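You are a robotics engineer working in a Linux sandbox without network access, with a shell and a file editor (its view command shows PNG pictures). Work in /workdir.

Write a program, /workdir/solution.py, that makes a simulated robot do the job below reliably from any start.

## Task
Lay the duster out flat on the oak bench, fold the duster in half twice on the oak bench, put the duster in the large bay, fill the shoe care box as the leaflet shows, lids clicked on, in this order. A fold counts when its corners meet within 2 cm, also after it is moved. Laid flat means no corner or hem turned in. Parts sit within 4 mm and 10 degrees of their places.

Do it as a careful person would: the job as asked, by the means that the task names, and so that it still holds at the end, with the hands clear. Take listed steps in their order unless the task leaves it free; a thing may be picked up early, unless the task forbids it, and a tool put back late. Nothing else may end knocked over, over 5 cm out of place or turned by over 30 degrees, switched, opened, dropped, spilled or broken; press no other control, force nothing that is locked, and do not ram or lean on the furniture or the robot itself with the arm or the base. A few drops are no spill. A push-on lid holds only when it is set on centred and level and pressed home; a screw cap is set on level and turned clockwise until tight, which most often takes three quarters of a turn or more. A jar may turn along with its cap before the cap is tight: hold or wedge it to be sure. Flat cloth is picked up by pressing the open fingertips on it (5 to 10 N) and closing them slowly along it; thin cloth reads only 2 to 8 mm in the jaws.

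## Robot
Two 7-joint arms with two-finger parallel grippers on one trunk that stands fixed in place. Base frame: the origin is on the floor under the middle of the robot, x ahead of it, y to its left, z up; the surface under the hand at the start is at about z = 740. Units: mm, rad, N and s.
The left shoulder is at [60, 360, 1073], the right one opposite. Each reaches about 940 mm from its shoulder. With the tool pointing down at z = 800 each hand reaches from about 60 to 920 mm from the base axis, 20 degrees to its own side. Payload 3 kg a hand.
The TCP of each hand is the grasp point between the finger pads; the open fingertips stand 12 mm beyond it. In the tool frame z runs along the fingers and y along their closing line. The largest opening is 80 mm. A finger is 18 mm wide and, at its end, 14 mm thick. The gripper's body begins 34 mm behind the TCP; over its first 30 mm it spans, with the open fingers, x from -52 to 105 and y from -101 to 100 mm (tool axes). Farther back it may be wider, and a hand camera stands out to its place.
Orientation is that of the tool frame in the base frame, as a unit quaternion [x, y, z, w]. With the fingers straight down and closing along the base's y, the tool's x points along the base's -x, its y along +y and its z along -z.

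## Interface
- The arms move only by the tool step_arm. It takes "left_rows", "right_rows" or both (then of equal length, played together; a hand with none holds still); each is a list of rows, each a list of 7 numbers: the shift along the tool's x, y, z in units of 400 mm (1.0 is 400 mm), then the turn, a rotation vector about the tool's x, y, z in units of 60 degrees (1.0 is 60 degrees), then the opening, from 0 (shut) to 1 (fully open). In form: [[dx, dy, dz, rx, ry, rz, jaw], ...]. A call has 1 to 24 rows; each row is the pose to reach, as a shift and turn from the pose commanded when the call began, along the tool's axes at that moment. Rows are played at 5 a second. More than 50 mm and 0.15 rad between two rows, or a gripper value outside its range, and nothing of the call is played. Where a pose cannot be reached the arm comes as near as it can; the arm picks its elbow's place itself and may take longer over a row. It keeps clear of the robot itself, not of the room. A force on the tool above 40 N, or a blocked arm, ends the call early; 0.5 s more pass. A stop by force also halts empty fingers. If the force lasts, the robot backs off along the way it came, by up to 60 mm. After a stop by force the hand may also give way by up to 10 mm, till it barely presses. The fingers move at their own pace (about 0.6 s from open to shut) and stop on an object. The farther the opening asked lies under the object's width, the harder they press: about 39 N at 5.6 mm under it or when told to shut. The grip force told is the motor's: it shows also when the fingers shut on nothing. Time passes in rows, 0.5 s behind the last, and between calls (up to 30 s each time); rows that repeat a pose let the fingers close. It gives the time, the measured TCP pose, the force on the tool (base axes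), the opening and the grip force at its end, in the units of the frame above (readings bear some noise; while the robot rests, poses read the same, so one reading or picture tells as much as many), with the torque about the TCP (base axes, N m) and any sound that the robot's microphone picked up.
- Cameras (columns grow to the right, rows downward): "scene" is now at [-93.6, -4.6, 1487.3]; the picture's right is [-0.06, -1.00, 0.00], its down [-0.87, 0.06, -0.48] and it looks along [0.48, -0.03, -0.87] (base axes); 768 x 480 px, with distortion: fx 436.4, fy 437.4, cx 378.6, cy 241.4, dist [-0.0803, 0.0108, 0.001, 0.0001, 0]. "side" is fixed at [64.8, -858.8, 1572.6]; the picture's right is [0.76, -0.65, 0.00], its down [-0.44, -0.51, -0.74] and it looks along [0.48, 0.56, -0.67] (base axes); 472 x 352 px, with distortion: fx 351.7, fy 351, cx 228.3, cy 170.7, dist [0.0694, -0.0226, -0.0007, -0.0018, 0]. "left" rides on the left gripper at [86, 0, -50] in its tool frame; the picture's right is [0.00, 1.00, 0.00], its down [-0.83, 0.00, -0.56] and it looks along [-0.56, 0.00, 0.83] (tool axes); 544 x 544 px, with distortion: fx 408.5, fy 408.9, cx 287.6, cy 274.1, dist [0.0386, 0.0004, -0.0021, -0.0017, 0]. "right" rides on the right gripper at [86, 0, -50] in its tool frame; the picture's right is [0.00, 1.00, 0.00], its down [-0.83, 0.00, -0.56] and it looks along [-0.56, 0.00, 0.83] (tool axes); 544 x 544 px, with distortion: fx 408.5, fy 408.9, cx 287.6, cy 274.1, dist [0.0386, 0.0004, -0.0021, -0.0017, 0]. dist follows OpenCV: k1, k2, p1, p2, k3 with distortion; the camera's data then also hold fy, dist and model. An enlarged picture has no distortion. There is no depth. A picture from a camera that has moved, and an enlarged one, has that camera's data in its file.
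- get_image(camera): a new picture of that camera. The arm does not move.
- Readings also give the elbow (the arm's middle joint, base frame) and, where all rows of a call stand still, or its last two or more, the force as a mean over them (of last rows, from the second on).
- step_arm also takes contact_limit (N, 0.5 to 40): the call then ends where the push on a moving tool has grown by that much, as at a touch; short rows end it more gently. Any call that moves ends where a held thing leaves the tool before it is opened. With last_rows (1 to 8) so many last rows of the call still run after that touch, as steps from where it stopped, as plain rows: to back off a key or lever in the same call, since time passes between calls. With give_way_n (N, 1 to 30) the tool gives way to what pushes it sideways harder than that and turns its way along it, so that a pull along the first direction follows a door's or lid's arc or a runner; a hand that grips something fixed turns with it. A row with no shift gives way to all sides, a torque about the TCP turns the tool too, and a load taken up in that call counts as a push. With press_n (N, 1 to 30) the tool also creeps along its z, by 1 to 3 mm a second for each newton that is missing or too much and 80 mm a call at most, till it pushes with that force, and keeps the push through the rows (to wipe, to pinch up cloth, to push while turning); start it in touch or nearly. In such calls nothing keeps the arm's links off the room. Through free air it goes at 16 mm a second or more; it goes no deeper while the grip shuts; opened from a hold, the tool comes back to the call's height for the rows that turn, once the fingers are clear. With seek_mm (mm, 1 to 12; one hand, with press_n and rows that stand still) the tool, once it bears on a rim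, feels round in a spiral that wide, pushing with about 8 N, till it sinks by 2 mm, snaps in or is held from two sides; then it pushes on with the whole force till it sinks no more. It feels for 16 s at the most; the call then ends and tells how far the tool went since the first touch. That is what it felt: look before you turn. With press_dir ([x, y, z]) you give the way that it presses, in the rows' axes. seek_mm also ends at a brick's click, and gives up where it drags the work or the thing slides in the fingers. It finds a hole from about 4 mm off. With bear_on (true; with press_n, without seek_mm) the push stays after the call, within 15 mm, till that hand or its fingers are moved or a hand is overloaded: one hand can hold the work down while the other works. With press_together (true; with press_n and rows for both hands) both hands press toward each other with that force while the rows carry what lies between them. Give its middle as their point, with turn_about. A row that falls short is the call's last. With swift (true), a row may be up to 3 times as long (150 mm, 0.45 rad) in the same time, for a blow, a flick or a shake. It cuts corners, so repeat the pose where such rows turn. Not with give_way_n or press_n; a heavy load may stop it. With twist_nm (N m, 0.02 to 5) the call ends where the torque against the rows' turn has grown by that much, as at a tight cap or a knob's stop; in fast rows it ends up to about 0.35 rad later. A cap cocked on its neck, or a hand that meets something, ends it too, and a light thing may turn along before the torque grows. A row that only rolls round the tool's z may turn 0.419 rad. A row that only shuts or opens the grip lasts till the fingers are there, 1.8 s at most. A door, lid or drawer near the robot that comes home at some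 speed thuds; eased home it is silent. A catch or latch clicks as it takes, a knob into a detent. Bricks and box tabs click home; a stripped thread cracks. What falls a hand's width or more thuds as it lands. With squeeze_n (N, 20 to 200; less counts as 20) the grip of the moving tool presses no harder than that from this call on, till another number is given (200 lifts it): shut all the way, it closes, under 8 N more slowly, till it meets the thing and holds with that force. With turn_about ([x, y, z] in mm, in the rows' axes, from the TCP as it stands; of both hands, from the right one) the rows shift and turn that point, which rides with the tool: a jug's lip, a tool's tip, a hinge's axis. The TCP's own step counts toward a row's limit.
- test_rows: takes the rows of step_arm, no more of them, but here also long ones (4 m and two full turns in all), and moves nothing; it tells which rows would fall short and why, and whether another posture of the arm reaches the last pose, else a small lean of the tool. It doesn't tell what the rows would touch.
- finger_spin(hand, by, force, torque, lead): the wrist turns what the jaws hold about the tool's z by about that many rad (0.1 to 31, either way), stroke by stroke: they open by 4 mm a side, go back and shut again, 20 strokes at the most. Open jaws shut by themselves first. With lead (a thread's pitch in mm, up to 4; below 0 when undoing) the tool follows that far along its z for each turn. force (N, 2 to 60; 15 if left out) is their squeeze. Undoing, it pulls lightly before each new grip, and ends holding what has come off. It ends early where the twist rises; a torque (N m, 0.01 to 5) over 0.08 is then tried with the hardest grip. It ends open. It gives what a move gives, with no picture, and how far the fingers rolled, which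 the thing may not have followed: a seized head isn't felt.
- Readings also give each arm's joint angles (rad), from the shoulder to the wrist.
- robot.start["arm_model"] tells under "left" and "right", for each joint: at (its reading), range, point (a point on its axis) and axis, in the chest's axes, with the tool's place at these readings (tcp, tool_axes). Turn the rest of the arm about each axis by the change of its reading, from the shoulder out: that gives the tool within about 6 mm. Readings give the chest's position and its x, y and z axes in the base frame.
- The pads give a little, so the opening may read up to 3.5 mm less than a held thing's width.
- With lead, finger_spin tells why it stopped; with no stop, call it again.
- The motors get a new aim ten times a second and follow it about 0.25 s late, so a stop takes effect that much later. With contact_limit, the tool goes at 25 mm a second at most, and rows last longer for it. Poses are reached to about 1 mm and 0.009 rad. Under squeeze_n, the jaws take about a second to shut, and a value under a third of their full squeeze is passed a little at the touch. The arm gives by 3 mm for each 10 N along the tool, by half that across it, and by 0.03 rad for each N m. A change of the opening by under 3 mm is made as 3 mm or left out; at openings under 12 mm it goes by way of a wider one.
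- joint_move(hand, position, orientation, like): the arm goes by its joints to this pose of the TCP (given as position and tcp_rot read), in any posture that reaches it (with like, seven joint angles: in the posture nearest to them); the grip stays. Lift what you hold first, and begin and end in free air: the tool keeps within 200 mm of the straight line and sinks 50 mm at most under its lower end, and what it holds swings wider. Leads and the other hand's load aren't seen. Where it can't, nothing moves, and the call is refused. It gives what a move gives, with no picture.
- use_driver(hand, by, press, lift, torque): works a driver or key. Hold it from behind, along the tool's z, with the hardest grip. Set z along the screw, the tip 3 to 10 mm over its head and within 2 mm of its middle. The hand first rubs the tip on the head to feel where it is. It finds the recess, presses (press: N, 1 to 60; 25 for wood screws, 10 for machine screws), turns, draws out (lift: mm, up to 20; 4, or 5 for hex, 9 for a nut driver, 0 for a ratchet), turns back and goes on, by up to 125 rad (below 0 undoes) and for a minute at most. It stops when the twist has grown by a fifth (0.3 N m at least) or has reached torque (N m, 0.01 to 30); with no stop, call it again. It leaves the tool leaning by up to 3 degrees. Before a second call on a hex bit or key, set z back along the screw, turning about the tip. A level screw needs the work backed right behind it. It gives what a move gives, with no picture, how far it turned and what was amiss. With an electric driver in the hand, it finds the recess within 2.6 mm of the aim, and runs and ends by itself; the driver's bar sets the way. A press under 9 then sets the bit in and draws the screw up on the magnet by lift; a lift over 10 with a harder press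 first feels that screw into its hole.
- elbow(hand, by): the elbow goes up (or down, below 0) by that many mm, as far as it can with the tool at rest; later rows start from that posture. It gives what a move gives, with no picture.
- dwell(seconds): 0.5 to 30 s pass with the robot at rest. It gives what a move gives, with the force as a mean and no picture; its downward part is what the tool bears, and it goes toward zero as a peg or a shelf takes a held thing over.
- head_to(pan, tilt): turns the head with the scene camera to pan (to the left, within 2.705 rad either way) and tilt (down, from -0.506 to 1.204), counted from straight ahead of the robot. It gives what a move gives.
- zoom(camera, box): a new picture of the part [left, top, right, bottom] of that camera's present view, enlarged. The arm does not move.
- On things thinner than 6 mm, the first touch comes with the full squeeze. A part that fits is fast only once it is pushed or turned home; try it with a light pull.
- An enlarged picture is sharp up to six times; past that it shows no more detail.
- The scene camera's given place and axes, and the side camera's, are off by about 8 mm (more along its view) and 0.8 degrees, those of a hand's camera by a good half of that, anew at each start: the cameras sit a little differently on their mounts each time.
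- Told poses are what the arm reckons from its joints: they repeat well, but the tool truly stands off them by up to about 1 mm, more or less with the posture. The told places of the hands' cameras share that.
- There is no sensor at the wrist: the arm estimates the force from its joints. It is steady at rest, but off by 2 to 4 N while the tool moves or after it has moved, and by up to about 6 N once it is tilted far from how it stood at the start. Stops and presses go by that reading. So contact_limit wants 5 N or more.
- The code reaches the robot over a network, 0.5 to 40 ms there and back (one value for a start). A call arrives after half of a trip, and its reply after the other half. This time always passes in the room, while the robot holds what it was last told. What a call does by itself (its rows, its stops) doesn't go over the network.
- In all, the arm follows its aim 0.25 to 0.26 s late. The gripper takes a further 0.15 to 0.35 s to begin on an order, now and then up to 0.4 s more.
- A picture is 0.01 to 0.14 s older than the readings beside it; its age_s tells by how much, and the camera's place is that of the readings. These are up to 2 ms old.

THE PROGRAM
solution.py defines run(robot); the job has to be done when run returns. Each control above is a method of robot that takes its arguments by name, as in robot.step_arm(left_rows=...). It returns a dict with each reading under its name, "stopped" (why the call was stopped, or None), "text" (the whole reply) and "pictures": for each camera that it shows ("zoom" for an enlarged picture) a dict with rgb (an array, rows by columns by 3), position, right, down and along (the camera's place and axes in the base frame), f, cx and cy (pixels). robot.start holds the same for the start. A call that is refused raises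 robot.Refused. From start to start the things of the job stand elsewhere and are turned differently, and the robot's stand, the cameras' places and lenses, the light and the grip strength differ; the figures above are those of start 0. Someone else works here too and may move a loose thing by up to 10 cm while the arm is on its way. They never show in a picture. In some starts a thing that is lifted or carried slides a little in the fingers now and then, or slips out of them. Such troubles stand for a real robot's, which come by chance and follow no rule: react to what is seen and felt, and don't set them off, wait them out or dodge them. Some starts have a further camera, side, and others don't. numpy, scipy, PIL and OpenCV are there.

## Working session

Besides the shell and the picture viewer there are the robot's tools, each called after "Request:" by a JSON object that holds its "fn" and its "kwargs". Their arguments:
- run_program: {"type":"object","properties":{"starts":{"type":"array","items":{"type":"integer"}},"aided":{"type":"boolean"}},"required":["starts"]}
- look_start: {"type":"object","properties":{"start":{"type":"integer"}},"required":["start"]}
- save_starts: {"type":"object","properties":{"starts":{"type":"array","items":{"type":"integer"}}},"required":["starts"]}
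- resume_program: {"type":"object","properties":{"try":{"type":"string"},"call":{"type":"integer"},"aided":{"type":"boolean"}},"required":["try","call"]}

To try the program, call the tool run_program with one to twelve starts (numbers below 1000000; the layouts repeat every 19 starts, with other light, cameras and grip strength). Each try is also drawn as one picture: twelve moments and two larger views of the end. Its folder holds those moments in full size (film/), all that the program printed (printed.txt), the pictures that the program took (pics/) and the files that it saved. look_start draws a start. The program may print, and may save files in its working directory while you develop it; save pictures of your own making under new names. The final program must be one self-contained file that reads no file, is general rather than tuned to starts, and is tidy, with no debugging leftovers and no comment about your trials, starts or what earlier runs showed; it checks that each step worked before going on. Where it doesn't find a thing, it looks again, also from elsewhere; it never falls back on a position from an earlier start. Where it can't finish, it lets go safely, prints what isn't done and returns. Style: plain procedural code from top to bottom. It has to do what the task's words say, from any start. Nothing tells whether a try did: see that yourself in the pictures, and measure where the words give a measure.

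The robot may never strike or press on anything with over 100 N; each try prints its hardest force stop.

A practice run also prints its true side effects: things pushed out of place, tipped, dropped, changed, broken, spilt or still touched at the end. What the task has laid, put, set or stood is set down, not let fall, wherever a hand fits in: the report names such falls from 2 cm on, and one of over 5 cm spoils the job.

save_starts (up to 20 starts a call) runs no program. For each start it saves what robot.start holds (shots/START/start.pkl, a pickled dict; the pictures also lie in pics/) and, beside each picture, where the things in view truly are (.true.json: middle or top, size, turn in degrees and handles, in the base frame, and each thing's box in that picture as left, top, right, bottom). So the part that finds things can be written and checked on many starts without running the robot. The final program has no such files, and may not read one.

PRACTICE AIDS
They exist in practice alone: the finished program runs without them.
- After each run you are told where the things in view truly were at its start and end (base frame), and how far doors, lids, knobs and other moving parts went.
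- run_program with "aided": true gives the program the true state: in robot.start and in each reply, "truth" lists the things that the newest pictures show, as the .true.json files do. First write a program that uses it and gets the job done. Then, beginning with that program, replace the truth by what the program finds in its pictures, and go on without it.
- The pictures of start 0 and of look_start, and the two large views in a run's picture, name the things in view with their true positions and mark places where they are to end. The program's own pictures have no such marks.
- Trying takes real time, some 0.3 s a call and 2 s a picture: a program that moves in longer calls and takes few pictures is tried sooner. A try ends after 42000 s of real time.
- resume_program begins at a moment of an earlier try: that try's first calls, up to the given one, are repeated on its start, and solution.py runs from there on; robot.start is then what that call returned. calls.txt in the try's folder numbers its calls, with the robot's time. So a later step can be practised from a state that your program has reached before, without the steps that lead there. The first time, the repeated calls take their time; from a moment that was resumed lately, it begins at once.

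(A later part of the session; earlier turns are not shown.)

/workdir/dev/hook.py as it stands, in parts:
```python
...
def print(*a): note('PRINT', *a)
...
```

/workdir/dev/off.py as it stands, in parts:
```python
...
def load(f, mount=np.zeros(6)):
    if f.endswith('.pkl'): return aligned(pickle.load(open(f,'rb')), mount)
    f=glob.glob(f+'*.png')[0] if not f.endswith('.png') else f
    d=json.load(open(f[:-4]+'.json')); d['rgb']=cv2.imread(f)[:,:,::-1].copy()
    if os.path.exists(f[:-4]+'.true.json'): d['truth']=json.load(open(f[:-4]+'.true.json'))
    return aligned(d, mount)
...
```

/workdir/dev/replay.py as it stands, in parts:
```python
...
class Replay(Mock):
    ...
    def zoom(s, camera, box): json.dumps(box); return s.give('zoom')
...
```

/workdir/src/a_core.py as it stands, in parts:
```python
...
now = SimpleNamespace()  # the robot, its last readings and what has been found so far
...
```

```bash
cd /workdir && awk '/===== \[brush/{f=1} f' runs/071_start538/log.txt | head -50 | cut -c1-170; grep -E "found" runs/071_start538/log.txt | cut -c1-100
```

```text
397|570 ===== [brush,brown]
397|570 grip left [brush,brown] [89.6,0,0] -3.0
400|574 seen brush 10 0 score 0.72 moved [1.6,3.1,0.00,0.41] true-est [1.3,0.68,0.00] tilt 0
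402|576 seen brush 4 0 score 0.73 moved [0.19,0.50,0.00,0.00] true-est [1.1,0.18,0.00] tilt 0
404|579 gripped 37.5 [0.54,0.48,-0.40]
407|584 set down [0.20,0.10,0.00] [1.6,1.5,4.1] 37.5
411|592 untwisted left [-0.02,-0.27,-0.03,2.3,-0.01,1.1,-0.04]
412|592 grip right [brush,brown] [90.1,0,0] 14.1
415|597 seen brush 10 0 score 0.61 moved [-0.75,4.4,0.00,0.95] true-est [1.7,-3.6,0.00] tilt 0
417|598 seen brush 4 0 score 0.74 moved [0.19,1.0,0.00,0.00] true-est [1.5,-4.6,0.00] tilt 0
419|602 gripped 37.5 [-0.21,0.74,-1.0]
421|606 place 200 score 0.43 moved [0.19,-1.2,0.00,0.54] true-est [-1.7,-2.8]
423|607 AIM brush [0.58,-0.98,0.60] tilt 0 side 1.3
425|611 lowered [0.58,-0.62,11.8] [-0.70,-0.20,0.60]
428|614 lowered [-0.36,0.01,11.3] [-0.20,-1.0,2.3]
431|617 lowered [0.92,0.55,11.6] [-1.3,0.30,-0.20]
434|620 lowered [-0.41,-1.9,11.5] [-1.5,-2.3,0.10]
437|623 lowered [2.0,1.9,11.7] [-0.10,3.2,0.30]
441|630 set down [0.50,0.30,3.4] [-0.50,0.70,-0.30] 37.3
448|636 doubt [brush,brown] 0.17 [-3.0,-0.17,-0.26]
449|636 search [brush,brown] [539.7,39.9,777.0,59.9] [[0.77,brush,[538.9,36.7,777.0,60.5]]] [true-est [0.11,-0.73,0.00] tilt 0]
450|636 grip right [brush,brown] [60.5,0,0] 14.4
453|644 heights 777.0 [0.08,0.25,0.33,0.43,0.59,0.62,0.40,0.28,0.24,0.15,0.12,0.01,0.00]
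453|644 seen brush 10 0 score 0.63 moved [0.12,-0.56,0.00,0.36] true-est [2.5,-0.03,-3.0] tilt 0
455|646 seen brush 4 0 score 0.50 moved [0.75,0.38,0.00,-0.24] true-est [1.8,-0.41,-3.0] tilt 0
457|649 gripped 37.3 [-0.09,-0.43,0.50]
460|653 set down [0.80,0.40,3.1] [0.50,1.8,1.5] 37.3
464|660 grip right [brush,brown] [60.8,0,0] 14.4
467|665 seen brush 10 0 score 0.60 moved [1.4,4.2,0.00,0.53] true-est [0.94,-2.7,0.00] tilt 0
469|666 seen brush 4 0 score 0.65 moved [1.2,1.9,0.00,-0.18] true-est [-0.31,-4.6,0.00] tilt 0
471|670 gripped 37.5 [-1.1,0.22,-0.70]
473|674 place 207 score 0.42 moved [-0.06,-2.2,0.00,0.67] true-est [-1.5,-2.8]
475|675 AIM brush [1.9,-1.4,-0.00] tilt 0 side 1.3
477|678 lowered [0.65,-0.80,12.0] [-1.2,-0.20,0.30]
480|681 lowered [-0.20,-1.3,11.9] [-0.50,-0.30,-0.10]
483|685 lowered [0.59,0.67,11.8] [-1.1,0.00,0.50]
486|688 lowered [-0.04,-1.1,11.7] [-0.40,-1.9,-0.20]
489|690 lowered [1.5,2.1,11.7] [-0.80,-0.20,0.20]
493|699 set down [0.30,-0.10,0.31] [-1.3,0.50,1.5] 37.5
500|705 doubt [brush,brown] 0.19 [-3.0,-0.17,-0.26]
501|705 search [brush,brown] [540.2,40.8,777.0,59.9] [[0.68,brush,[537.6,35.8,777.0,60.4]]] [true-est [2.4,3.2,0.00] tilt 0]
502|705 grip right [brush,brown] [60.4,0,0] 14.4
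505|713 heights 777.0 [0.01,0.28,0.33,0.33,0.53,0.56,0.42,0.27,0.29,0.18,0.03,-0.00,-0.02]
505|713 seen brush 10 0 score 0.62 moved [1.6,2.6,0.00,0.77] true-est [3.4,0.68,-3.0] tilt 0
507|715 seen brush 4 0 score 0.41 moved [-0.31,-2.1,0.00,-0.77] true-est [3.7,2.7,-3.0] tilt 0
509|719 gripped 37.3 [-0.20,0.18,0.40]
512|723 set down [0.00,0.00,2.9] [-0.40,1.9,0.60] 37.3
516|729 grip right [brush,brown] [61.1,0,0] 14.4
519|735 seen brush 10 0 score 0.59 moved [0.81,4.4,0.00,0.89] true-est [0.89,-3.2,0.00] tilt 0
521|736 seen brush 4 0 score 0.64 moved [1.2,1.7,0.00,-0.12] true-est [-0.30,-4.8,0.00] tilt 0
28|35 found [533.5,-344.7,740.0,-30.1] [black,brown,cream] [black,cream] {('tin', 'black'): [472.5, 
```

```bash
cd /workdir && for d in runs/071_start* runs/068_start*; do echo $(basename $d) $(grep found $d/log.txt | cut -d' ' -f3) $(awk '/===== \[brush/{f=1} /===== \[dauber/{f=0} f' $d/log.txt | grep -E "AIM|lowered" | head -4 | cut -d' ' -f2-4 | tr '\n' ' '); done | cut -c1-220; grep -E "mount" runs/071_start538/log.txt | tail -4; python3 - <<'E'
exec(open('/workdir/dev/off.py').read())
ims=[load(f)['rgb'][:,:,::-1] for f in ('runs/071_start538/my_423a.pkl',sorted(glob.glob('runs/071_start533/my_*a.pkl'))[6])]
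ims.append(cv2.imread('runs/071_start536/pics/467_left.png'))
cv2.imwrite('tmp/m.png',np.hstack(ims))
E
```

```text
071_start532 [551.2,-412.6,740.0,-5.2] AIM brush [4.2,-1.4,0.60] lowered [0.28,-0.51,6.4] [-0.70,-1.2,1.3] lowered [0.05,-1.4,6.2] [-0.10,-3.3,1.9] lowered [0.51,1.8,7.0] [-0.90,1.7,1.1]
071_start533 [606.5,-489.2,740.0,8.1] AIM brush [2.3,-0.66,-0.20] lowered [0.02,-0.19,-0.20] [-0.10,0.30,3.0]
071_start534 [679.9,-268.0,740.0,-8.1]
071_start535 [628.2,-371.1,740.0,-15.5] AIM brush [4.0,-0.58,0.70] lowered [-0.15,-1.1,7.4] [-0.90,-1.8,0.20] lowered [0.71,-0.42,7.5] [-1.0,-3.7,0.30] lowered [0.89,1.9,2.0] [0.50,1.3,-0.60]
071_start536 [597.8,-350.1,740.0,-6.0]
071_start537 [600.1,-310.8,740.0,-8.1] AIM brush [1.3,0.18,0.60] lowered [-0.29,-0.67,-0.10] [-0.50,-1.7,0.60]
071_start538 [533.5,-344.7,740.0,-30.1] AIM brush [0.58,-0.98,0.60] lowered [0.58,-0.62,11.8] [-0.70,-0.20,0.60] lowered [-0.36,0.01,11.3] [-0.20,-1.0,2.3] lowered [0.92,0.55,11.6] [-1.3,0.30,-0.20]
071_start539 [523.3,-344.2,740.0,-27.0] AIM brush [2.8,-1.5,0.20] lowered [-0.24,-0.94,11.9] [-1.2,1.8,-1.6] lowered [-0.04,-0.69,11.8] [-3.0,-2.6,-2.3] lowered [0.65,0.40,11.8] [-1.5,0.10,-2.0]
071_start541 [607.8,-295.3,740.0,-31.2] AIM brush [2.8,-0.86,0.20] lowered [-0.14,-1.2,0.90] [-3.0,0.10,7.9]
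071_start543 [533.4,-384.1,740.0,-26.9] AIM brush [1.9,0.28,0.20] lowered [-0.45,-0.39,0.80] [0.00,0.10,1.2]
071_start544 [516.0,-475.7,740.0,-24.6] AIM brush [3.9,-2.2,0.90] lowered [-0.62,0.56,-0.20] [1.7,-0.80,2.7]
071_start547 [662.3,-273.5,740.0,-21.7] AIM brush [2.3,0.09,0.70] lowered [0.27,-1.3,-0.10] [-0.40,-1.2,0.90]
068_start475 [551.5,-412.9,740.0,-5.2] AIM brush [2.0,0.44,0.30] lowered [0.34,0.29,-0.50] [-2.5,0.00,3.2]
068_start476 [606.6,-491.1,740.0,8.3] AIM brush [-1.7,-0.05,0.40] lowered [0.09,0.42,6.0] [-2.6,1.1,-2.6] lowered [-0.24,-0.35,1.1] [-4.5,-2.2,5.1]
068_start477 [679.4,-268.9,740.0,-7.5] AIM brush [2.4,-0.66,0.50] lowered [-0.22,-0.34,0.40] [-2.1,0.60,5.8]
068_start478 [627.5,-370.5,740.0,-14.7] AIM brush [-0.17,-0.63,-0.10] lowered [-0.13,-1.2,-0.10] [-2.9,-0.60,3.9]
068_start479 [597.5,-349.1,740.0,-7.1] AIM brush [2.4,-0.70,0.50] lowered [0.47,0.63,4.3] [-1.3,1.3,-0.30] lowered [-0.14,-1.5,4.6] [0.10,-4.0,-2.2] lowered [0.59,1.5,4.5] [-1.2,0.90,-1.3]
068_start480 [601.1,-309.3,740.0,-7.2] it
068_start481 [536.4,-346.8,740.0,-30.4]
068_start482 [523.0,-343.8,740.0,-28.0] AIM brush [3.3,-0.10,0.20] lowered [-0.06,-0.56,0.90] [-1.1,-1.7,4.1]
068_start484 [609.5,-294.3,740.0,-31.5] AIM brush [6.9,0.40,-0.10] lowered [0.27,-1.2,13.4] [1.1,1.1,1.5] lowered [0.44,-0.21,13.6] [1.5,0.90,-0.40] lowered [0.30,0.22,13.0] [1.2,-0.30,0.30]
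068_start486 [535.4,-382.3,740.0,-27.1] AIM brush [2.8,-1.5,-0.40] lowered [0.08,-1.3,21.3] [0.40,0.90,0.00] lowered [0.65,-0.27,20.0] [0.40,-0.60,1.4] lowered [0.80,-0.31,19.6] [-0.70,-0.50,0.10]
068_start487 [513.9,-475.3,740.0,-25.2] AIM brush [1.3,1.1,0.30] lowered [0.67,-0.02,0.00] [2.2,-0.50,1.6]
068_start490 [663.9,-275.7,740.0,-21.5] AIM brush [2.3,0.10,0.00] lowered [0.17,0.05,-0.20] [0.20,-0.80,0.80]
23|19 mount [-4.3,-1.6,2.6] [-0.14,2.4,-1.1] 27 err 14.2
23|19 mount [-4.3,-1.7,2.5] [-0.38,2.6,-1.1] 27 err 12.5
23|19 mount [-4.4,-1.7,2.6] [-0.30,2.6,-1.0] 27 err 12.4
26|35 mount [-3.5,-9.7,5.0] [-3.9,-4.4,-3.0] 11 err 2.6
```

View /workdir/tmp/m.png

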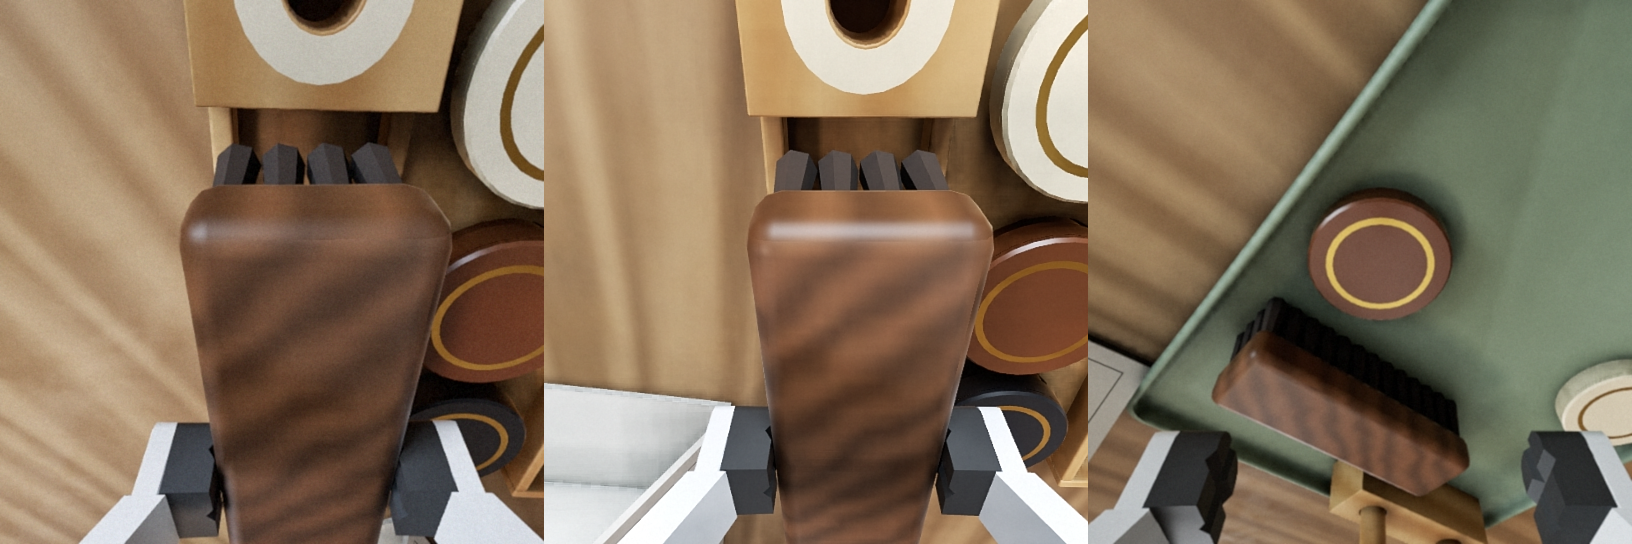

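```bash
cd /workdir && cat dev/off.py | head -30; ls runs/071_start536/state* | tail -2; ls runs/071_start536/my_* | tail -3; grep -E "search|doubt" runs/071_start536/log.txt | cut -c1-200; python3 - <<'E'
exec(open('/workdir/dev/off.py').read())
st=pickle.load(open(sorted(glob.glob('runs/071_start536/state*'))[-1],'rb')); vars(now).update(st)
p=load(sorted(glob.glob('runs/071_start536/my_*p.pkl'))[-1])
for t in p['truth']:
    if t['name'].startswith(('polish','shin')): print(t['name'],t['centre'],t.get('size'),t['yaw'],t['foot_top_z'])
print(now.tray[::50].round(), {k:v.round().tolist() for k,v in now.parts.items()})
E
```

```text
import os, sys, glob, pickle, json, re, time
os.chdir('/workdir')
for _f in sorted(glob.glob('src/[a-e]_*.py')): exec(open(_f).read())
sys.path.insert(0,'dev'); from mont import mont
np.set_printoptions(precision=2, suppress=True, linewidth=200)
def note(*a, **k): pass
def load(f, mount=np.zeros(6)):
    if f.endswith('.pkl'): return aligned(pickle.load(open(f,'rb')), mount)
    f=glob.glob(f+'*.png')[0] if not f.endswith('.png') else f
    d=json.load(open(f[:-4]+'.json')); d['rgb']=cv2.imread(f)[:,:,::-1].copy()
    if os.path.exists(f[:-4]+'.true.json'): d['truth']=json.load(open(f[:-4]+'.true.json'))
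    return aligned(d, mount)
def things(p,n): 
    t=p['truth']; t=t['things'] if isinstance(t,dict) else t
    return [x for x in t if x['name']==n]
def draw(pic, items, crop=None, k=2):
    im=cv2.resize(pic['rgb'][:,:,::-1],None,fx=k,fy=k,interpolation=cv2.INTER_CUBIC); al=[]
    for model,pose in items:
        uv=(project(pic,placed(model[:,:3],pose))+.5)*k-.5; al.append(uv)
        for u,v in uv: cv2.circle(im,(int(round(u*8)),int(round(v*8))),9,(0,255,0),-1,cv2.LINE_AA,3)
    if crop:
        al=np.vstack(al); c=(al.min(0)+al.max(0))/2; s=int((al.max(0)-al.min(0)).max()+crop)
        im=cv2.getRectSubPix(im,(s,s),tuple(map(float,c)))
    return im
def radial(pic, pose, rs, blur=0.8):
    return np.array([np.sqrt(edge_strength(pic, ring(r,0,n=120), pose, blur)[0]).mean() for r in rs])
def peaks(xs, v): return [(round(float(xs[i]),2), round(float(v[i]),2)) for i in range(1,len(v)-1) if v[i]>v[i-1] and v[i]>=v[i+1] and v[i]>0.15]
NAME={'tin':'polish tin','lid':'polish lid','brush':'shining brush','dauber':'polish dauber'}
runs/071_start536/state_265.pkl
runs/071_start536/state_297.pkl
runs/071_start536/my_227a.pkl
runs/071_start536/my_258a.pkl
runs/071_start536/my_290a.pkl
199|291 doubt [tin,brown] -0.01 [-0.02,-0.02,-0.02]
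199|291 doubt [lid,brown] 0.30 [-0.34,0.17,-0.05]
200|291 search [tin,brown] [556.9,181.9,761.0,0.20] [[0.88,tin,[545.7,243.6,761.0,0.00]]] [true-est [-3.7,-0.63,5.0] tilt 0]
201|291 search [lid,brown] [594.6,242.6,755.3,0.00] [[0.89,lid,[604.4,241.0,755.0,0.00]]] [true-est [-0.41,0.98,0.00] tilt 0]
polish tin [679.0, -294.0, 759.0] [52.0, 52.0, 21.0] -85.0 [748.0, 769.0]
polish tin [542.0, 243.0, 756.0] [52.0, 52.0, 21.0] -87.0 [745.0, 766.0]
polish tin [510.0, 319.0, 755.0] [52.0, 52.0, 21.0] -90.0 [745.0, 766.0]
polish dauber [725.0, 339.0, 790.0] [27.0, 27.0, 90.0] -90.0 [745.0, 835.0]
polish dauber [725.0, 399.0, 790.0] [27.0, 27.0, 90.0] -90.0 [745.0, 835.0]
shining brush [668.0, 279.0, 763.0] [119.0, 38.0, 37.0] -90.0 [745.0, 782.0]
polish lid [595.0, 319.0, 750.0] [56.0, 56.0, 10.0] -90.0 [745.0, 755.0]
polish lid [604.0, 242.0, 750.0] [56.0, 56.0, 10.0] -84.0 [745.0, 755.0]
polish lid [595.0, 394.0, 750.0] [56.0, 56.0, 10.0] -90.0 [745.0, 755.0]
polish tray [610.0, 319.0, 756.0] [240.0, 300.0, 33.0] -90.0 [740.0, 773.0]
[[460. 434. 752.]
 [463. 198. 752.]
 [750. 200. 752.]
 [747. 436. 752.]] {('lid', 'cream'): [594.0, 392.0, 755.0, 0.0], ('brush', 'brown'): [666.0, 275.0, 782.0, 89.0], ('dauber', 'cream'): [723.0, 396.0, 835.0, 27.0], ('dauber', 'black'): [723.0, 337.0, 835.0, 24.0], ('lid', 'brown'): [604.0, 241.0, 755.0, 0.0]}
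```

```bash
cd /workdir && ls runs/071_start534/pics | head -8; grep -h "spot tin\|spot lid" runs/0[4-7]*_start*/log.txt | awk '{print $3,$4}' | tr -d '[]' | awk '{split($2,a,","); if (a[3]<55 || a[4]>a[3]-15) print}' | sort | uniq | head -30; grep -l "spot tin" runs/0[4-7]*_start*/log.txt | wc -l; python3 - <<'E'
import cv2,glob
im=cv2.imread(sorted(glob.glob('runs/071_start534/pics/*zoom.png'))[0]); cv2.imwrite('tmp/m.png',im)
E
```

```text
000_left.json
000_left.png
000_right.json
000_right.png
000_scene.json
000_scene.png
000_side.json
000_side.png
tin 73,73,70,64
tin 76,75,71,58
tin 77,74,73,60
tin 77,75,72,63
tin 77,77,51
tin 78,70,63,59
tin 78,74,73,59
tin 78,76,49
tin 78,76,72,63
tin 78,77,54
tin 78,77,66,62
tin 78,78,49
tin 78,78,65,63
tin 78,78,70,64
tin 79,77,66,62
tin 79,77,67,59
tin 79,77,72,65
tin 79,77,73,61
tin 79,77,74,61
tin 79,77,77,65
tin 79,78,53
tin 79,78,66,63
tin 79,79,63,62
tin 79,79,64,61
tin 79,79,68,60
tin 79,79,70,61
tin 80,76,73,65
tin 80,76,76,64
tin 80,77,68,63
tin 80,77,73,66
283
```

View /workdir/tmp/m.png

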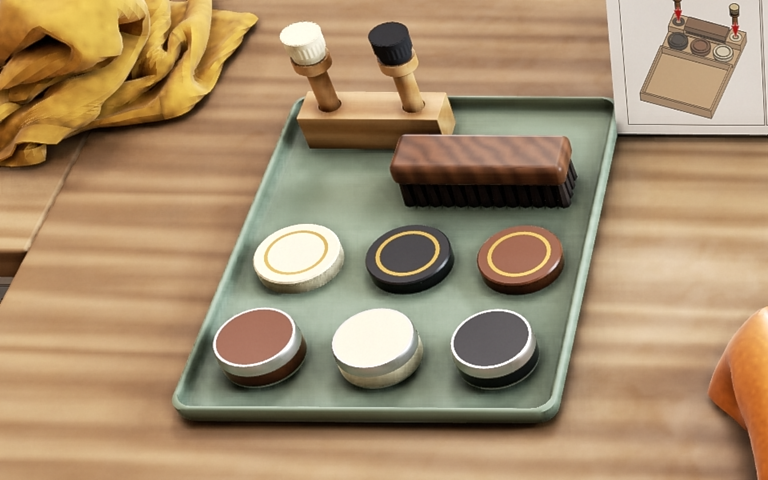

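```bash
cd /workdir && wc -l src/*.py dev/hook.py && cat dev/build.sh && cat src/d_work.py
```

```text
  207 src/a_core.py
  146 src/b_see.py
  389 src/c_find.py
  171 src/d_outline.py
  408 src/d_work.py
  303 src/e_parts.py
   40 src/f_run.py
  109 dev/hook.py
 1773 total
#!/bin/bash
# usage: dev/build.sh [extra experiment file]
cd /workdir; cat src/[a-z]_*.py dev/hook.py $@ > solution.py; python3 -m py_compile solution.py && echo built


# ---------------------------------------------------------------- handling the duster

def has_cloth(hand):
    return now.jaw[hand] == 0 and opening(hand) > 0.6


def carry(ways, step=45.0):
    """A move with cloth in the hands."""
    go(ways, step)
    if any(not has_cloth(hand) or np.linalg.norm(position(hand) - way[-1][0]) > 15 for hand, way in ways.items()):
        raise Stuck('the duster slipped or caught')


def rolled(turn, way, degrees):
    """The rotation with the finger on the side of a bearing lowered."""
    return Rot.from_rotvec(np.radians(degrees) * unit(way + 90)) * turn


def drawn_back(p, turn):
    """The rotation, tipped so that the wrist stays clear of the trunk."""
    return Rot.from_rotvec([0, np.arcsin(np.clip((380 - p[0]) / 210, 0, 0.65)), 0]) * turn


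def touch_down(grips, jaw, height):
    travel({hand: [(at(p, BENCH + 60), leaned(hand, p, turn), jaw)] for hand, (p, turn) in grips.items()})
    go({hand: [(at(p, BENCH + height), None, None)] for hand, (p, _) in grips.items()}, step=25)
    if any(position(hand)[2] > BENCH + height + 12 for hand in grips):
        raise Stuck('something is in the way of the fingers')


def let_fall(hands, jaw, lift=100):
    """Opens the fingers on the bench and draws back."""
    play({hand: [(position(hand) - lift * t * now.turn[hand].apply(UP), now.turn[hand], jaw) for t in (0, 0, 0.2, 0.6, 1)]
          for hand in hands})


def leave_cloth():
    """Lowers what the hands still hold of the duster onto the bench and lets go."""
    for hand in filter(has_cloth, HANDS):
        p = position(hand)
        move(hand, [max(p[0], now.edge + 200), p[1], p[2]], now.turn[hand], step=25)
        move(hand, at(position(hand), BENCH + 30), facing(heading_of(hand)), step=25)
    let_fall(HANDS, 40)


def pinched(hands, least=0.6):
    """Whether all these hands have cloth of a thickness; if not, they let go again."""
    if any(now.reading[hand + '_gripper_force'] < 25 for hand in hands):
        stay(hands, 2, 0, squeeze_n=60)
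    note('pinched', [(hand, position(hand), opening(hand)) for hand in hands])
    if all(least < opening(hand) < 14 for hand in hands):
        if rise(hands, 4) or all(map(has_cloth, hands)) and rise(hands, 4):
            return True
    let_fall(hands, 40)
    return False


def pinch(grips, jaw=40, height=16, press=7):
    """Presses the open fingertips on the cloth and closes them along it."""
    touch_down(grips, jaw, height)
    play({hand: [(position(hand), now.turn[hand], wide) for wide in [jaw] * (height - 13) + [0]] for hand in grips},
         press_n=press, squeeze_n=60)
    return pinched(list(grips))


def work_place():
    """The middle of the far hem of a duster that is spread between the box and the tray."""
    right, left = placed(BOX_RIM[:, :3], now.box)[:, 1].max() + 165, now.tray[:, 1].min() - 170
    x = min(now.edge + 305, max(660, now.edge + 285), now.leaflet[0] - 100)
    return np.array([x, min(max(40, right), left), BENCH])


def raised_tip(hand, first, tip):
    """A tip of the outline in a first picture, found again by a hand's camera and placed at its true height."""
    pic = picture(hand)
    note_keep(hand[0], pic)
    rims = [outline(pic, tip.at, 110), outline(pic, tip.at, 110, strict=True, glare=30)]
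    best, least = tip, 12.0
    for other in [other for rim in rims if rim is not None for other in tips(rim)]:
        slopes = [(view['at'] - t.at) / (view['at'][2] - t.at[2]) for view, t in ((first, tip), (pic, other))]
        gap, closing = other.at - tip.at, slopes[0] - slopes[1]
        height = np.clip(gap @ closing / (closing @ closing + 0.02), 0, 25)
        miss = np.linalg.norm(gap - height * closing)
        if miss < least and abs(wrap(other.inward - tip.inward)) < 40:
            other.at = other.at + height * slopes[1]
            other.inward += wrap(tip.inward - other.inward) / 2
            best, least = other, miss
    note_corner('tip %s %s' % (_fmt([least, best.inward, *best.hems]), _fmt([tip.flaw, tip.inward])), best.at)
    return best


def take_corner(hand, way, across):
    """Pinches the corner that sticks out farthest along a bearing: across its first hem, or else by its point."""
    for deeper in (0, 0, 2, 3):
        pic, rim = look_at_duster()
        found = [tip for tip in tips(rim) if floor_at(tip.at) == 0 and (tip.at - now.leaflet)[0] < -30]
        found = [tip for tip in found if tip.flaw < 6] or found
        if not found:
            break
        tip = max(found, key=lambda tip: tip.at @ unit(way) - 5 * tip.flaw)
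        turn = leaned(hand, tip.at, facing(tip.inward + (-45 if across else 90)))
        travel({hand: [(at(tip.at, BENCH + 160), turn, 40)]})
        travel({hand: [(at(tip.at, BENCH + 105), None, None)]})
        tip = raised_tip(hand, pic, tip)
        if across:
            heading = tip.hems[0] - 8
            if pinch({hand: (tip.at + 14 * unit(heading) + (11 + deeper) * unit(heading + 90), facing(heading))}):
                return
        elif pinch({hand: (tip.at + (11 + deeper) * unit(tip.inward), facing(tip.inward + 90))}):
            return
        park(hand)
    raise Stuck('no corner of the duster could be picked up')


def lay_out(headings):
    """Hangs the duster from two corners, pulls their hem taut and draws it over the bench's edge onto the bench."""
    far, y, _ = work_place()

    def held_at(x, half, z):
        return {hand: (p, drawn_back(p, facing(headings[hand])), None)
                for hand in HANDS for p in [np.array([x, y + SIDE[hand] * half, BENCH + z])]}

    x = now.edge + 130
    carry(together({hand: (position(hand) + 120 * UP, None, None) for hand in HANDS},
                   held_at(x, 92, 355), held_at(x, 107, 355)), 38)
    go(together(held_at(x, 146, 355)), step=10, contact_limit=7)
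    half = apart(position('left'), position('right')) / 2 - 3
    note('span', 2 * half + 6)
    way = [(now.edge - 25, 355), (now.edge - 25, 245), (now.edge + 30, 160), (now.edge + 110, 90), (far - 60, 55), (far, 22)]
    carry(together(*(held_at(x, half, z) for x, z in way)), 32)
    let_fall(HANDS, 36)
    now.duster = np.array([far - 135, y, BENCH])


def smooth_corner(hand, way):
    """Presses down the ridge that a hand has left beneath it in a hem which faces along a bearing."""
    p, out = at(position(hand), BENCH), unit(way)
    go({hand: [(p + 11 * out + z * UP, None, 0) for z in (50, 30)]})
    go({hand: [(p + 5 * out + 24 * UP, None, None), (p + out + 14 * UP, None, None)]}, step=4)
    stay([hand], 3, press_n=6)
    move(hand, p + 110 * UP, jaw=60)


def spread_duster():
    """Lays the duster out flat and gives its outline."""
    for _ in range(4):
        try:
            take_corner('left', -45, across=False)
            p = position('left')
            aside = [p[0] + 30, min(p[1] + 155, now.tray[:, 1].min() + 20), BENCH + 110]
            carry({'left': [(p + 70 * UP, None, None), (np.array(aside), facing(-70), None)]}, 35)
            note('aside', aside[1] - p[1])
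            take_corner('right', -105, across=True)
            lay_out({'left': 68, 'right': 65})
            smooth_corner('right', -25)
        except Stuck as trouble:
            note('trouble', trouble)
            leave_cloth()
        park(*HANDS)
        flat = folded_as(DUSTER, DUSTER, 2)
        if flat is not None:
            return flat
    raise Stuck('the duster does not lie flat')


def stroke_out(hand, other, p, way):
    """Strokes the curl that a grip at p has left in the hem flat toward a bearing, while the other hand pins both layers."""
    ahead, inward = unit(way), way - 90 * SIDE[hand]
    pin = p + 152 * unit(inward) - 55 * ahead
    ways = {other: [(at(position(other), BENCH + 65), None, None), (at(pin, BENCH + 65), facing(inward + 180, 10), 60)]}
    if apart(position(hand), p) > 60:
        ways[hand] = [(at(position(hand), BENCH + 65), None, None), (at(p - 2 * ahead, BENCH + 65), facing(inward), 36)]
    travel(ways)
    go({one: [(at(way[-1][0], BENCH + 19), None, None)] for one, way in ways.items()}, step=25)
    stay([other], 4, press_n=8, bear_on=True)
    note('pin', other, position(other)[2], force(other)[2])
    if has_cloth(hand):
        stay([hand], 2, 36)
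    move(hand, at(p + 54 * ahead - 3 * unit(inward), BENCH + 18), step=10)
    stay([hand], 4, press_n=7)


def take_near_hem(flat):
    """Pinches the two near corners across their hem; gives the outline as it was and the bearing of the far hem."""
    for deeper in (0, 1, 2):
        near_right, _, _, near_left = flat.corners
        way = bearing(near_left - near_right) - 90
        corners, inward = {'left': near_left, 'right': near_right}, {hand: way - 90 * SIDE[hand] for hand in HANDS}
        turns = {hand: facing(inward[hand], -(10 + 7 * deeper) * (apart(p, SHOULDER[hand]) < 300)) for hand, p in corners.items()}
        try:
            travel({hand: [(at(p + 25 * unit(way), BENCH + 140), turns[hand], 40)] for hand, p in corners.items()})
            corners = {hand: corner_seen(hand, p, (way, inward[hand])) for hand, p in corners.items()}
            if all(p is not None for p in corners.values()) and pinch(
                    {hand: (p + (12 + deeper) * unit(way) + 15 * unit(inward[hand]), turns[hand]) for hand, p in corners.items()}):
                return flat, way
        except Stuck as trouble:
            note('trouble', trouble)
            rise(HANDS, 60)
        park(*HANDS)
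        flat = folded_as(DUSTER, DUSTER, 4) or flat
    raise Stuck("the duster's hem could not be picked up")


def fold_forward(flat):
    """Folds the near half onto the far one and gives the strip's outline."""
    flat, way = take_near_hem(flat)
    start, ahead = {hand: position(hand) for hand in HANDS}, unit(way)
    half = apart(*start.values()) / 2 + 1.5

    def arc(corners, shares):
        middle, across = (corners['left'] + corners['right']) / 2, bearing(corners['left'] - corners['right']) + 1
        ends = {hand: middle + (SIDE[hand] * half + 2) * unit(across) - 28 * unit(across - 90) for hand in HANDS}
        return {hand: [(at(start[hand] * (1 - t) + end * t, BENCH + 15 + 6 * t + 105 * abs(np.sin(np.pi * t)) ** 0.9),
                        facing(way - 90 * SIDE[hand]) if t > 0.3 else None, None) for t in shares] for hand, end in ends.items()}

    # The pinch has drawn the whole duster nearer, so its far corners are looked at again on the way.
    corners = {'left': flat.corners[2] - 17 * ahead, 'right': flat.corners[1] - 17 * ahead}
    carry(arc(corners, np.arange(1, 14) / 16))
    seen = {hand: corner_seen(hand, p, (way + 180, way - 90 * SIDE[hand]), 3, 35) for hand, p in corners.items()}
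    shifts = {hand: p - corners[hand] for hand, p in seen.items() if p is not None and apart(p, corners[hand]) < 25}
    note('guess', shifts)
    carry(arc({hand: p + shifts.get(hand, sum(shifts.values())) for hand, p in corners.items()}, np.arange(14, 17) / 16))

    # The left hand keeps the top layer in place until the right one pins it.
    grips = {hand: position(hand) for hand in HANDS}
    stay(['right'], 3, 36)
    note_fold('open', 'left', grips['left']); note_fold('open', 'right', grips['right'])
    stroke_out('left', 'right', grips['left'], way)
    stroke_out('right', 'left', grips['right'], way)
    park(*HANDS)
    now.duster = now.duster + 55 * ahead
    strip = folded_as(DUSTER / 2 - 2, DUSTER, 5)
    if strip is None:
        raise Stuck('the first fold is not even')
    return strip


def slide_duster(shape, goal, heading, turn):
    """Slides and turns the folded duster on the bench under the right hand's fingertips."""
    travel({'right': [(at(shape.middle, BENCH + 110), facing(heading), 80)]})
    move('right', at(shape.middle, BENCH + 23), step=30)
    stay(['right'], 5, press_n=7)
    note('slide from', position('right')[2], force('right')[2], turn)
    p, rows = position('right'), min(20, int(max(abs(turn) / 6, apart(shape.middle, goal) / 18)) + 2)
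    play({'right': [(p + at(goal - shape.middle, 0) * t, facing(heading + turn * min(1, t / 0.85)), 80)
                    for t in np.linspace(0, 1, rows + 1)]}, press_n=7)
    rise(['right'], 70)
    park('right')
    now.duster = goal


def turn_strip(strip):
    """Turns the strip so that it points away from the robot, with its fold on the left, where both hands have room."""
    off, heading, goal = strip.yaw + 90, 175, work_place() - [125, 0, 0]
    for _ in range(4):
        slide_duster(strip, goal, heading, -off)
        strip = folded_as(DUSTER, DUSTER / 2 - 2, 5)
        if strip is None:
            raise Stuck('the first fold has come apart')
        off, heading, goal[1] = strip.yaw, strip.yaw + 90, max(goal[1], -75)
        if abs(off) < 8 and abs(strip.middle[0] - goal[0]) < 40 and abs(strip.middle[1] - goal[1]) < 15 + 25 * (goal[1] > -50):
            break
    return strip


def fold_middle(strip):
    """Lifts the strip by its middle, so that its halves hang together, and draws them over the bench's edge onto it."""
    note('M', 'true-est', (np.mean(true_things('duster')[0]['own_corners'], 0) - strip.middle)[0])
    way, width, v = strip.yaw, strip.sides[1::2].mean(), variant() % 2
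    half, pitch = 52.5, 10
    middle = strip.middle + (width / 2 - 19.5 - half) * unit(way - 90)
    touch_down({hand: (middle + half * unit(way + 90 * SIDE[hand]), facing(way - 90 * SIDE[hand], pitch)) for hand in HANDS}, 80, 19)

    # The fingers raise a tall pleat while they press, and shut on it only when they are off the bench.
    stay(HANDS, 6, press_n=8)
    note('pressing', [(position(hand)[2], force(hand)[2]) for hand in HANDS])
    play({hand: [(position(hand), now.turn[hand], jaw) for jaw in (80, 13)] for hand in HANDS}, press_n=8, squeeze_n=60)
    go({hand: [(at(position(hand), BENCH + 28), None, max(13, opening(hand)))] for hand in HANDS})
    stay(HANDS, 2, 0, squeeze_n=60)
    if not pinched(HANDS):
        raise Stuck("the duster's middle could not be picked up")
    half = apart(position('left'), position('right')) / 2
    x, y, _ = (position('left') + position('right')) / 2

    def held_at(x, y, z, way=0.0, hands=HANDS):
        return {hand: (p, drawn_back(p, facing(way - 90 * SIDE[hand], pitch)), None)
                for hand in hands for p in [at([x, y, 0] + half * unit(way + 90 * SIDE[hand]), BENCH + z)]}

    lane = max(y, -75)
    carry(together(held_at(x, y, 90, way), held_at(x, y, 175, way), held_at(now.edge - 28, lane, 175)), 25)
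    note_hand('right', 'hang'); note([opening(hand) for hand in HANDS])
    way = ((-28, 95), (0, 78), (60, 65), (140, 45), (170, 21))
    carry(together(*(held_at(now.edge + x, lane, z) for x, z in way)), 18)
    note_spread('right', 'landed')
    stay(HANDS, 2, 15)
    go({hand: [(position(hand) + [0, half + 4, 0], None, None)] for hand in HANDS}, step=14)
    stay(['right'], 2, 0, squeeze_n=60)
    note('regrip', opening('right'))
    go({'left': [(position('left') + [0, 60, 80], None, 80)]})
    park('left')
    note_spread('right', 'regripped')
    if has_cloth('right'):
        go({'right': [(np.array([now.edge + x, lane + half + 4, BENCH + z]), rolled(facing(90, pitch), 0, 16 * v * lean), None)
                      for x, z, lean in ((178, 50, 0), (205, 80, 0.3), (235, 72, 0.7), (265, 48, 1), (290, 24 + 2 * v, 1))]}, 18)
        note_spread('right', 'landed2')
    now.duster = at(position('right') - [50, 0, 0], BENCH)
    let_fall(['right'], 30)
    park('right')
    return packet_seen(180)


def fold_twice(flat):
    """Folds the flat duster in four and gives its outline; after a mishap it is laid out flat again."""
    for _ in range(1):
        try:
            return fold_middle(turn_strip(fold_forward(flat)))
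        except Stuck as trouble:
            note('trouble', trouble)
            leave_cloth()
            park(*HANDS)
            flat = spread_duster()
    return fold_middle(turn_strip(fold_forward(flat)))


def packet_seen(yaw):
    packet = folded_as(DUSTER / 2, DUSTER / 2 + 2, 8, yaw)
    if packet is None:
        raise Stuck('the duster does not lie folded in four')
    return packet


def beside_bay(packet, distance):
    """Slides the folded duster to a distance from the bay's middle, its fold toward it; gives its outline there."""
    for _ in range(4):
        bay, yaw = placed(BAY, now.box)[0], now.box[3] + 90
        way = next((way for way in yaw + np.arange(20) if (bay + distance * unit(way))[0] + 76 * np.abs(unit(way)).sum()
                    < now.leaflet[0] - 12), yaw + 20)
        if apart(packet.middle, bay + distance * unit(way)) < 14 and abs(way - packet.yaw) < 7:
            break
        slide_duster(packet, bay + distance * unit(way), 25 - (way - packet.yaw) / 2, way - packet.yaw)
        packet = packet_seen(way)
    return packet


def take_by_fold(packet):
    """Pinches the crest of the second fold: the inner finger stays on the cloth while the outer one comes to it."""
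    crest, way = (packet.corners[0] + packet.corners[3]) / 2, packet.yaw
    for inner, deeper in ((20, None), (None, 0), (None, 3), (None, 6)):
        travel({'right': [(at(crest, BENCH + 120), facing(way - 90), 30)]})
        pic = picture('right')
        note_keep('r', pic)
        rim = outline(pic, crest, 110, 8, strict=True)
        line = None if rim is None else hem(rim, crest, way + 90, -45, 45, 30)
        if line is None:
            break
        note('spine', crossing(line, (crest, unit(way))) - crest, bearing(line[1]) - way - 90)
        crest = crossing(line, (crest, unit(way)))
        turn = rolled(facing(way - 90), way + 180, 3.5)
        if inner:
            steps = np.linspace(inner + 8, 13, 4)
            touch_down({'right': (crest + (inner - steps[0] / 2) * unit(way), turn)}, steps[0], 18.5)
            p = position('right')
            note('on crest', p[2], force('right')[2])
            rows = [(p + (steps[0] - shift) / 2 * unit(way), now.turn['right'], jaw)
                    for shift, jaw in zip(np.repeat(steps, 2)[1:], np.repeat(steps, 2)[2:])]
            play({'right': rows + [(p + (steps[0] - 6) / 2 * unit(way), now.turn['right'], 13)]}, squeeze_n=60)
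        else:
            touch_down({'right': (crest + (8 + deeper) * unit(way), turn)}, 30 + 2 * deeper, 20 - deeper * 0.7)
        stay(['right'], 2, 0, squeeze_n=60)
        if pinched(['right'], 0.6):
            note_hand('right', 'crest')
            return True
    park('right')
    return False


def draw_into_bay(packet):
    """Draws the folded duster, held by its fold, over the wall of the large bay and lays it inside."""
    def over_bay(y, z, share):
        way = now.box[3] + 90 + share * (packet.yaw - now.box[3] - 90)
        return at(placed(BAY, now.box)[0] + y * unit(way), BENCH + z), facing(way - 90), None

    go({'right': [(at(position('right') - 10 * unit(packet.yaw), BENCH + 50), facing(packet.yaw - 90), None),
                  over_bay(105, 75, 1)]}, 22)
    if has_cloth('right') and place_seen(picture('right'), now.box) is None:
        now.box = max((now.box, 0.3), spot_box(close_up(now.box, 260), now.box, 220), key=lambda found: found[1])[0]
        note('box moved', now.box)
    if has_cloth('right'):
        go({'right': [over_bay(*point) for point in ((50, 75, 1), (5, 57, 0.7), (-46, 41, 0.3), (-66, 29, 0))]}, 22)
    note('drawn', opening('right'), from_box(position('right')) - BAY)
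    let_fall(['right'], 30)
    park('right')


def stow_duster(packet):
    """Puts the folded duster in the large bay."""
    for _ in range(4):
        packet = beside_bay(packet, 222)
        if take_by_fold(packet):
            draw_into_bay(packet)
            _dev.yaw = now.box[3] + 90
            find_box()
            if duster_in_bay():
                return
        packet = packet_seen(packet.yaw)
    raise Stuck('the duster does not go into the bay')
```

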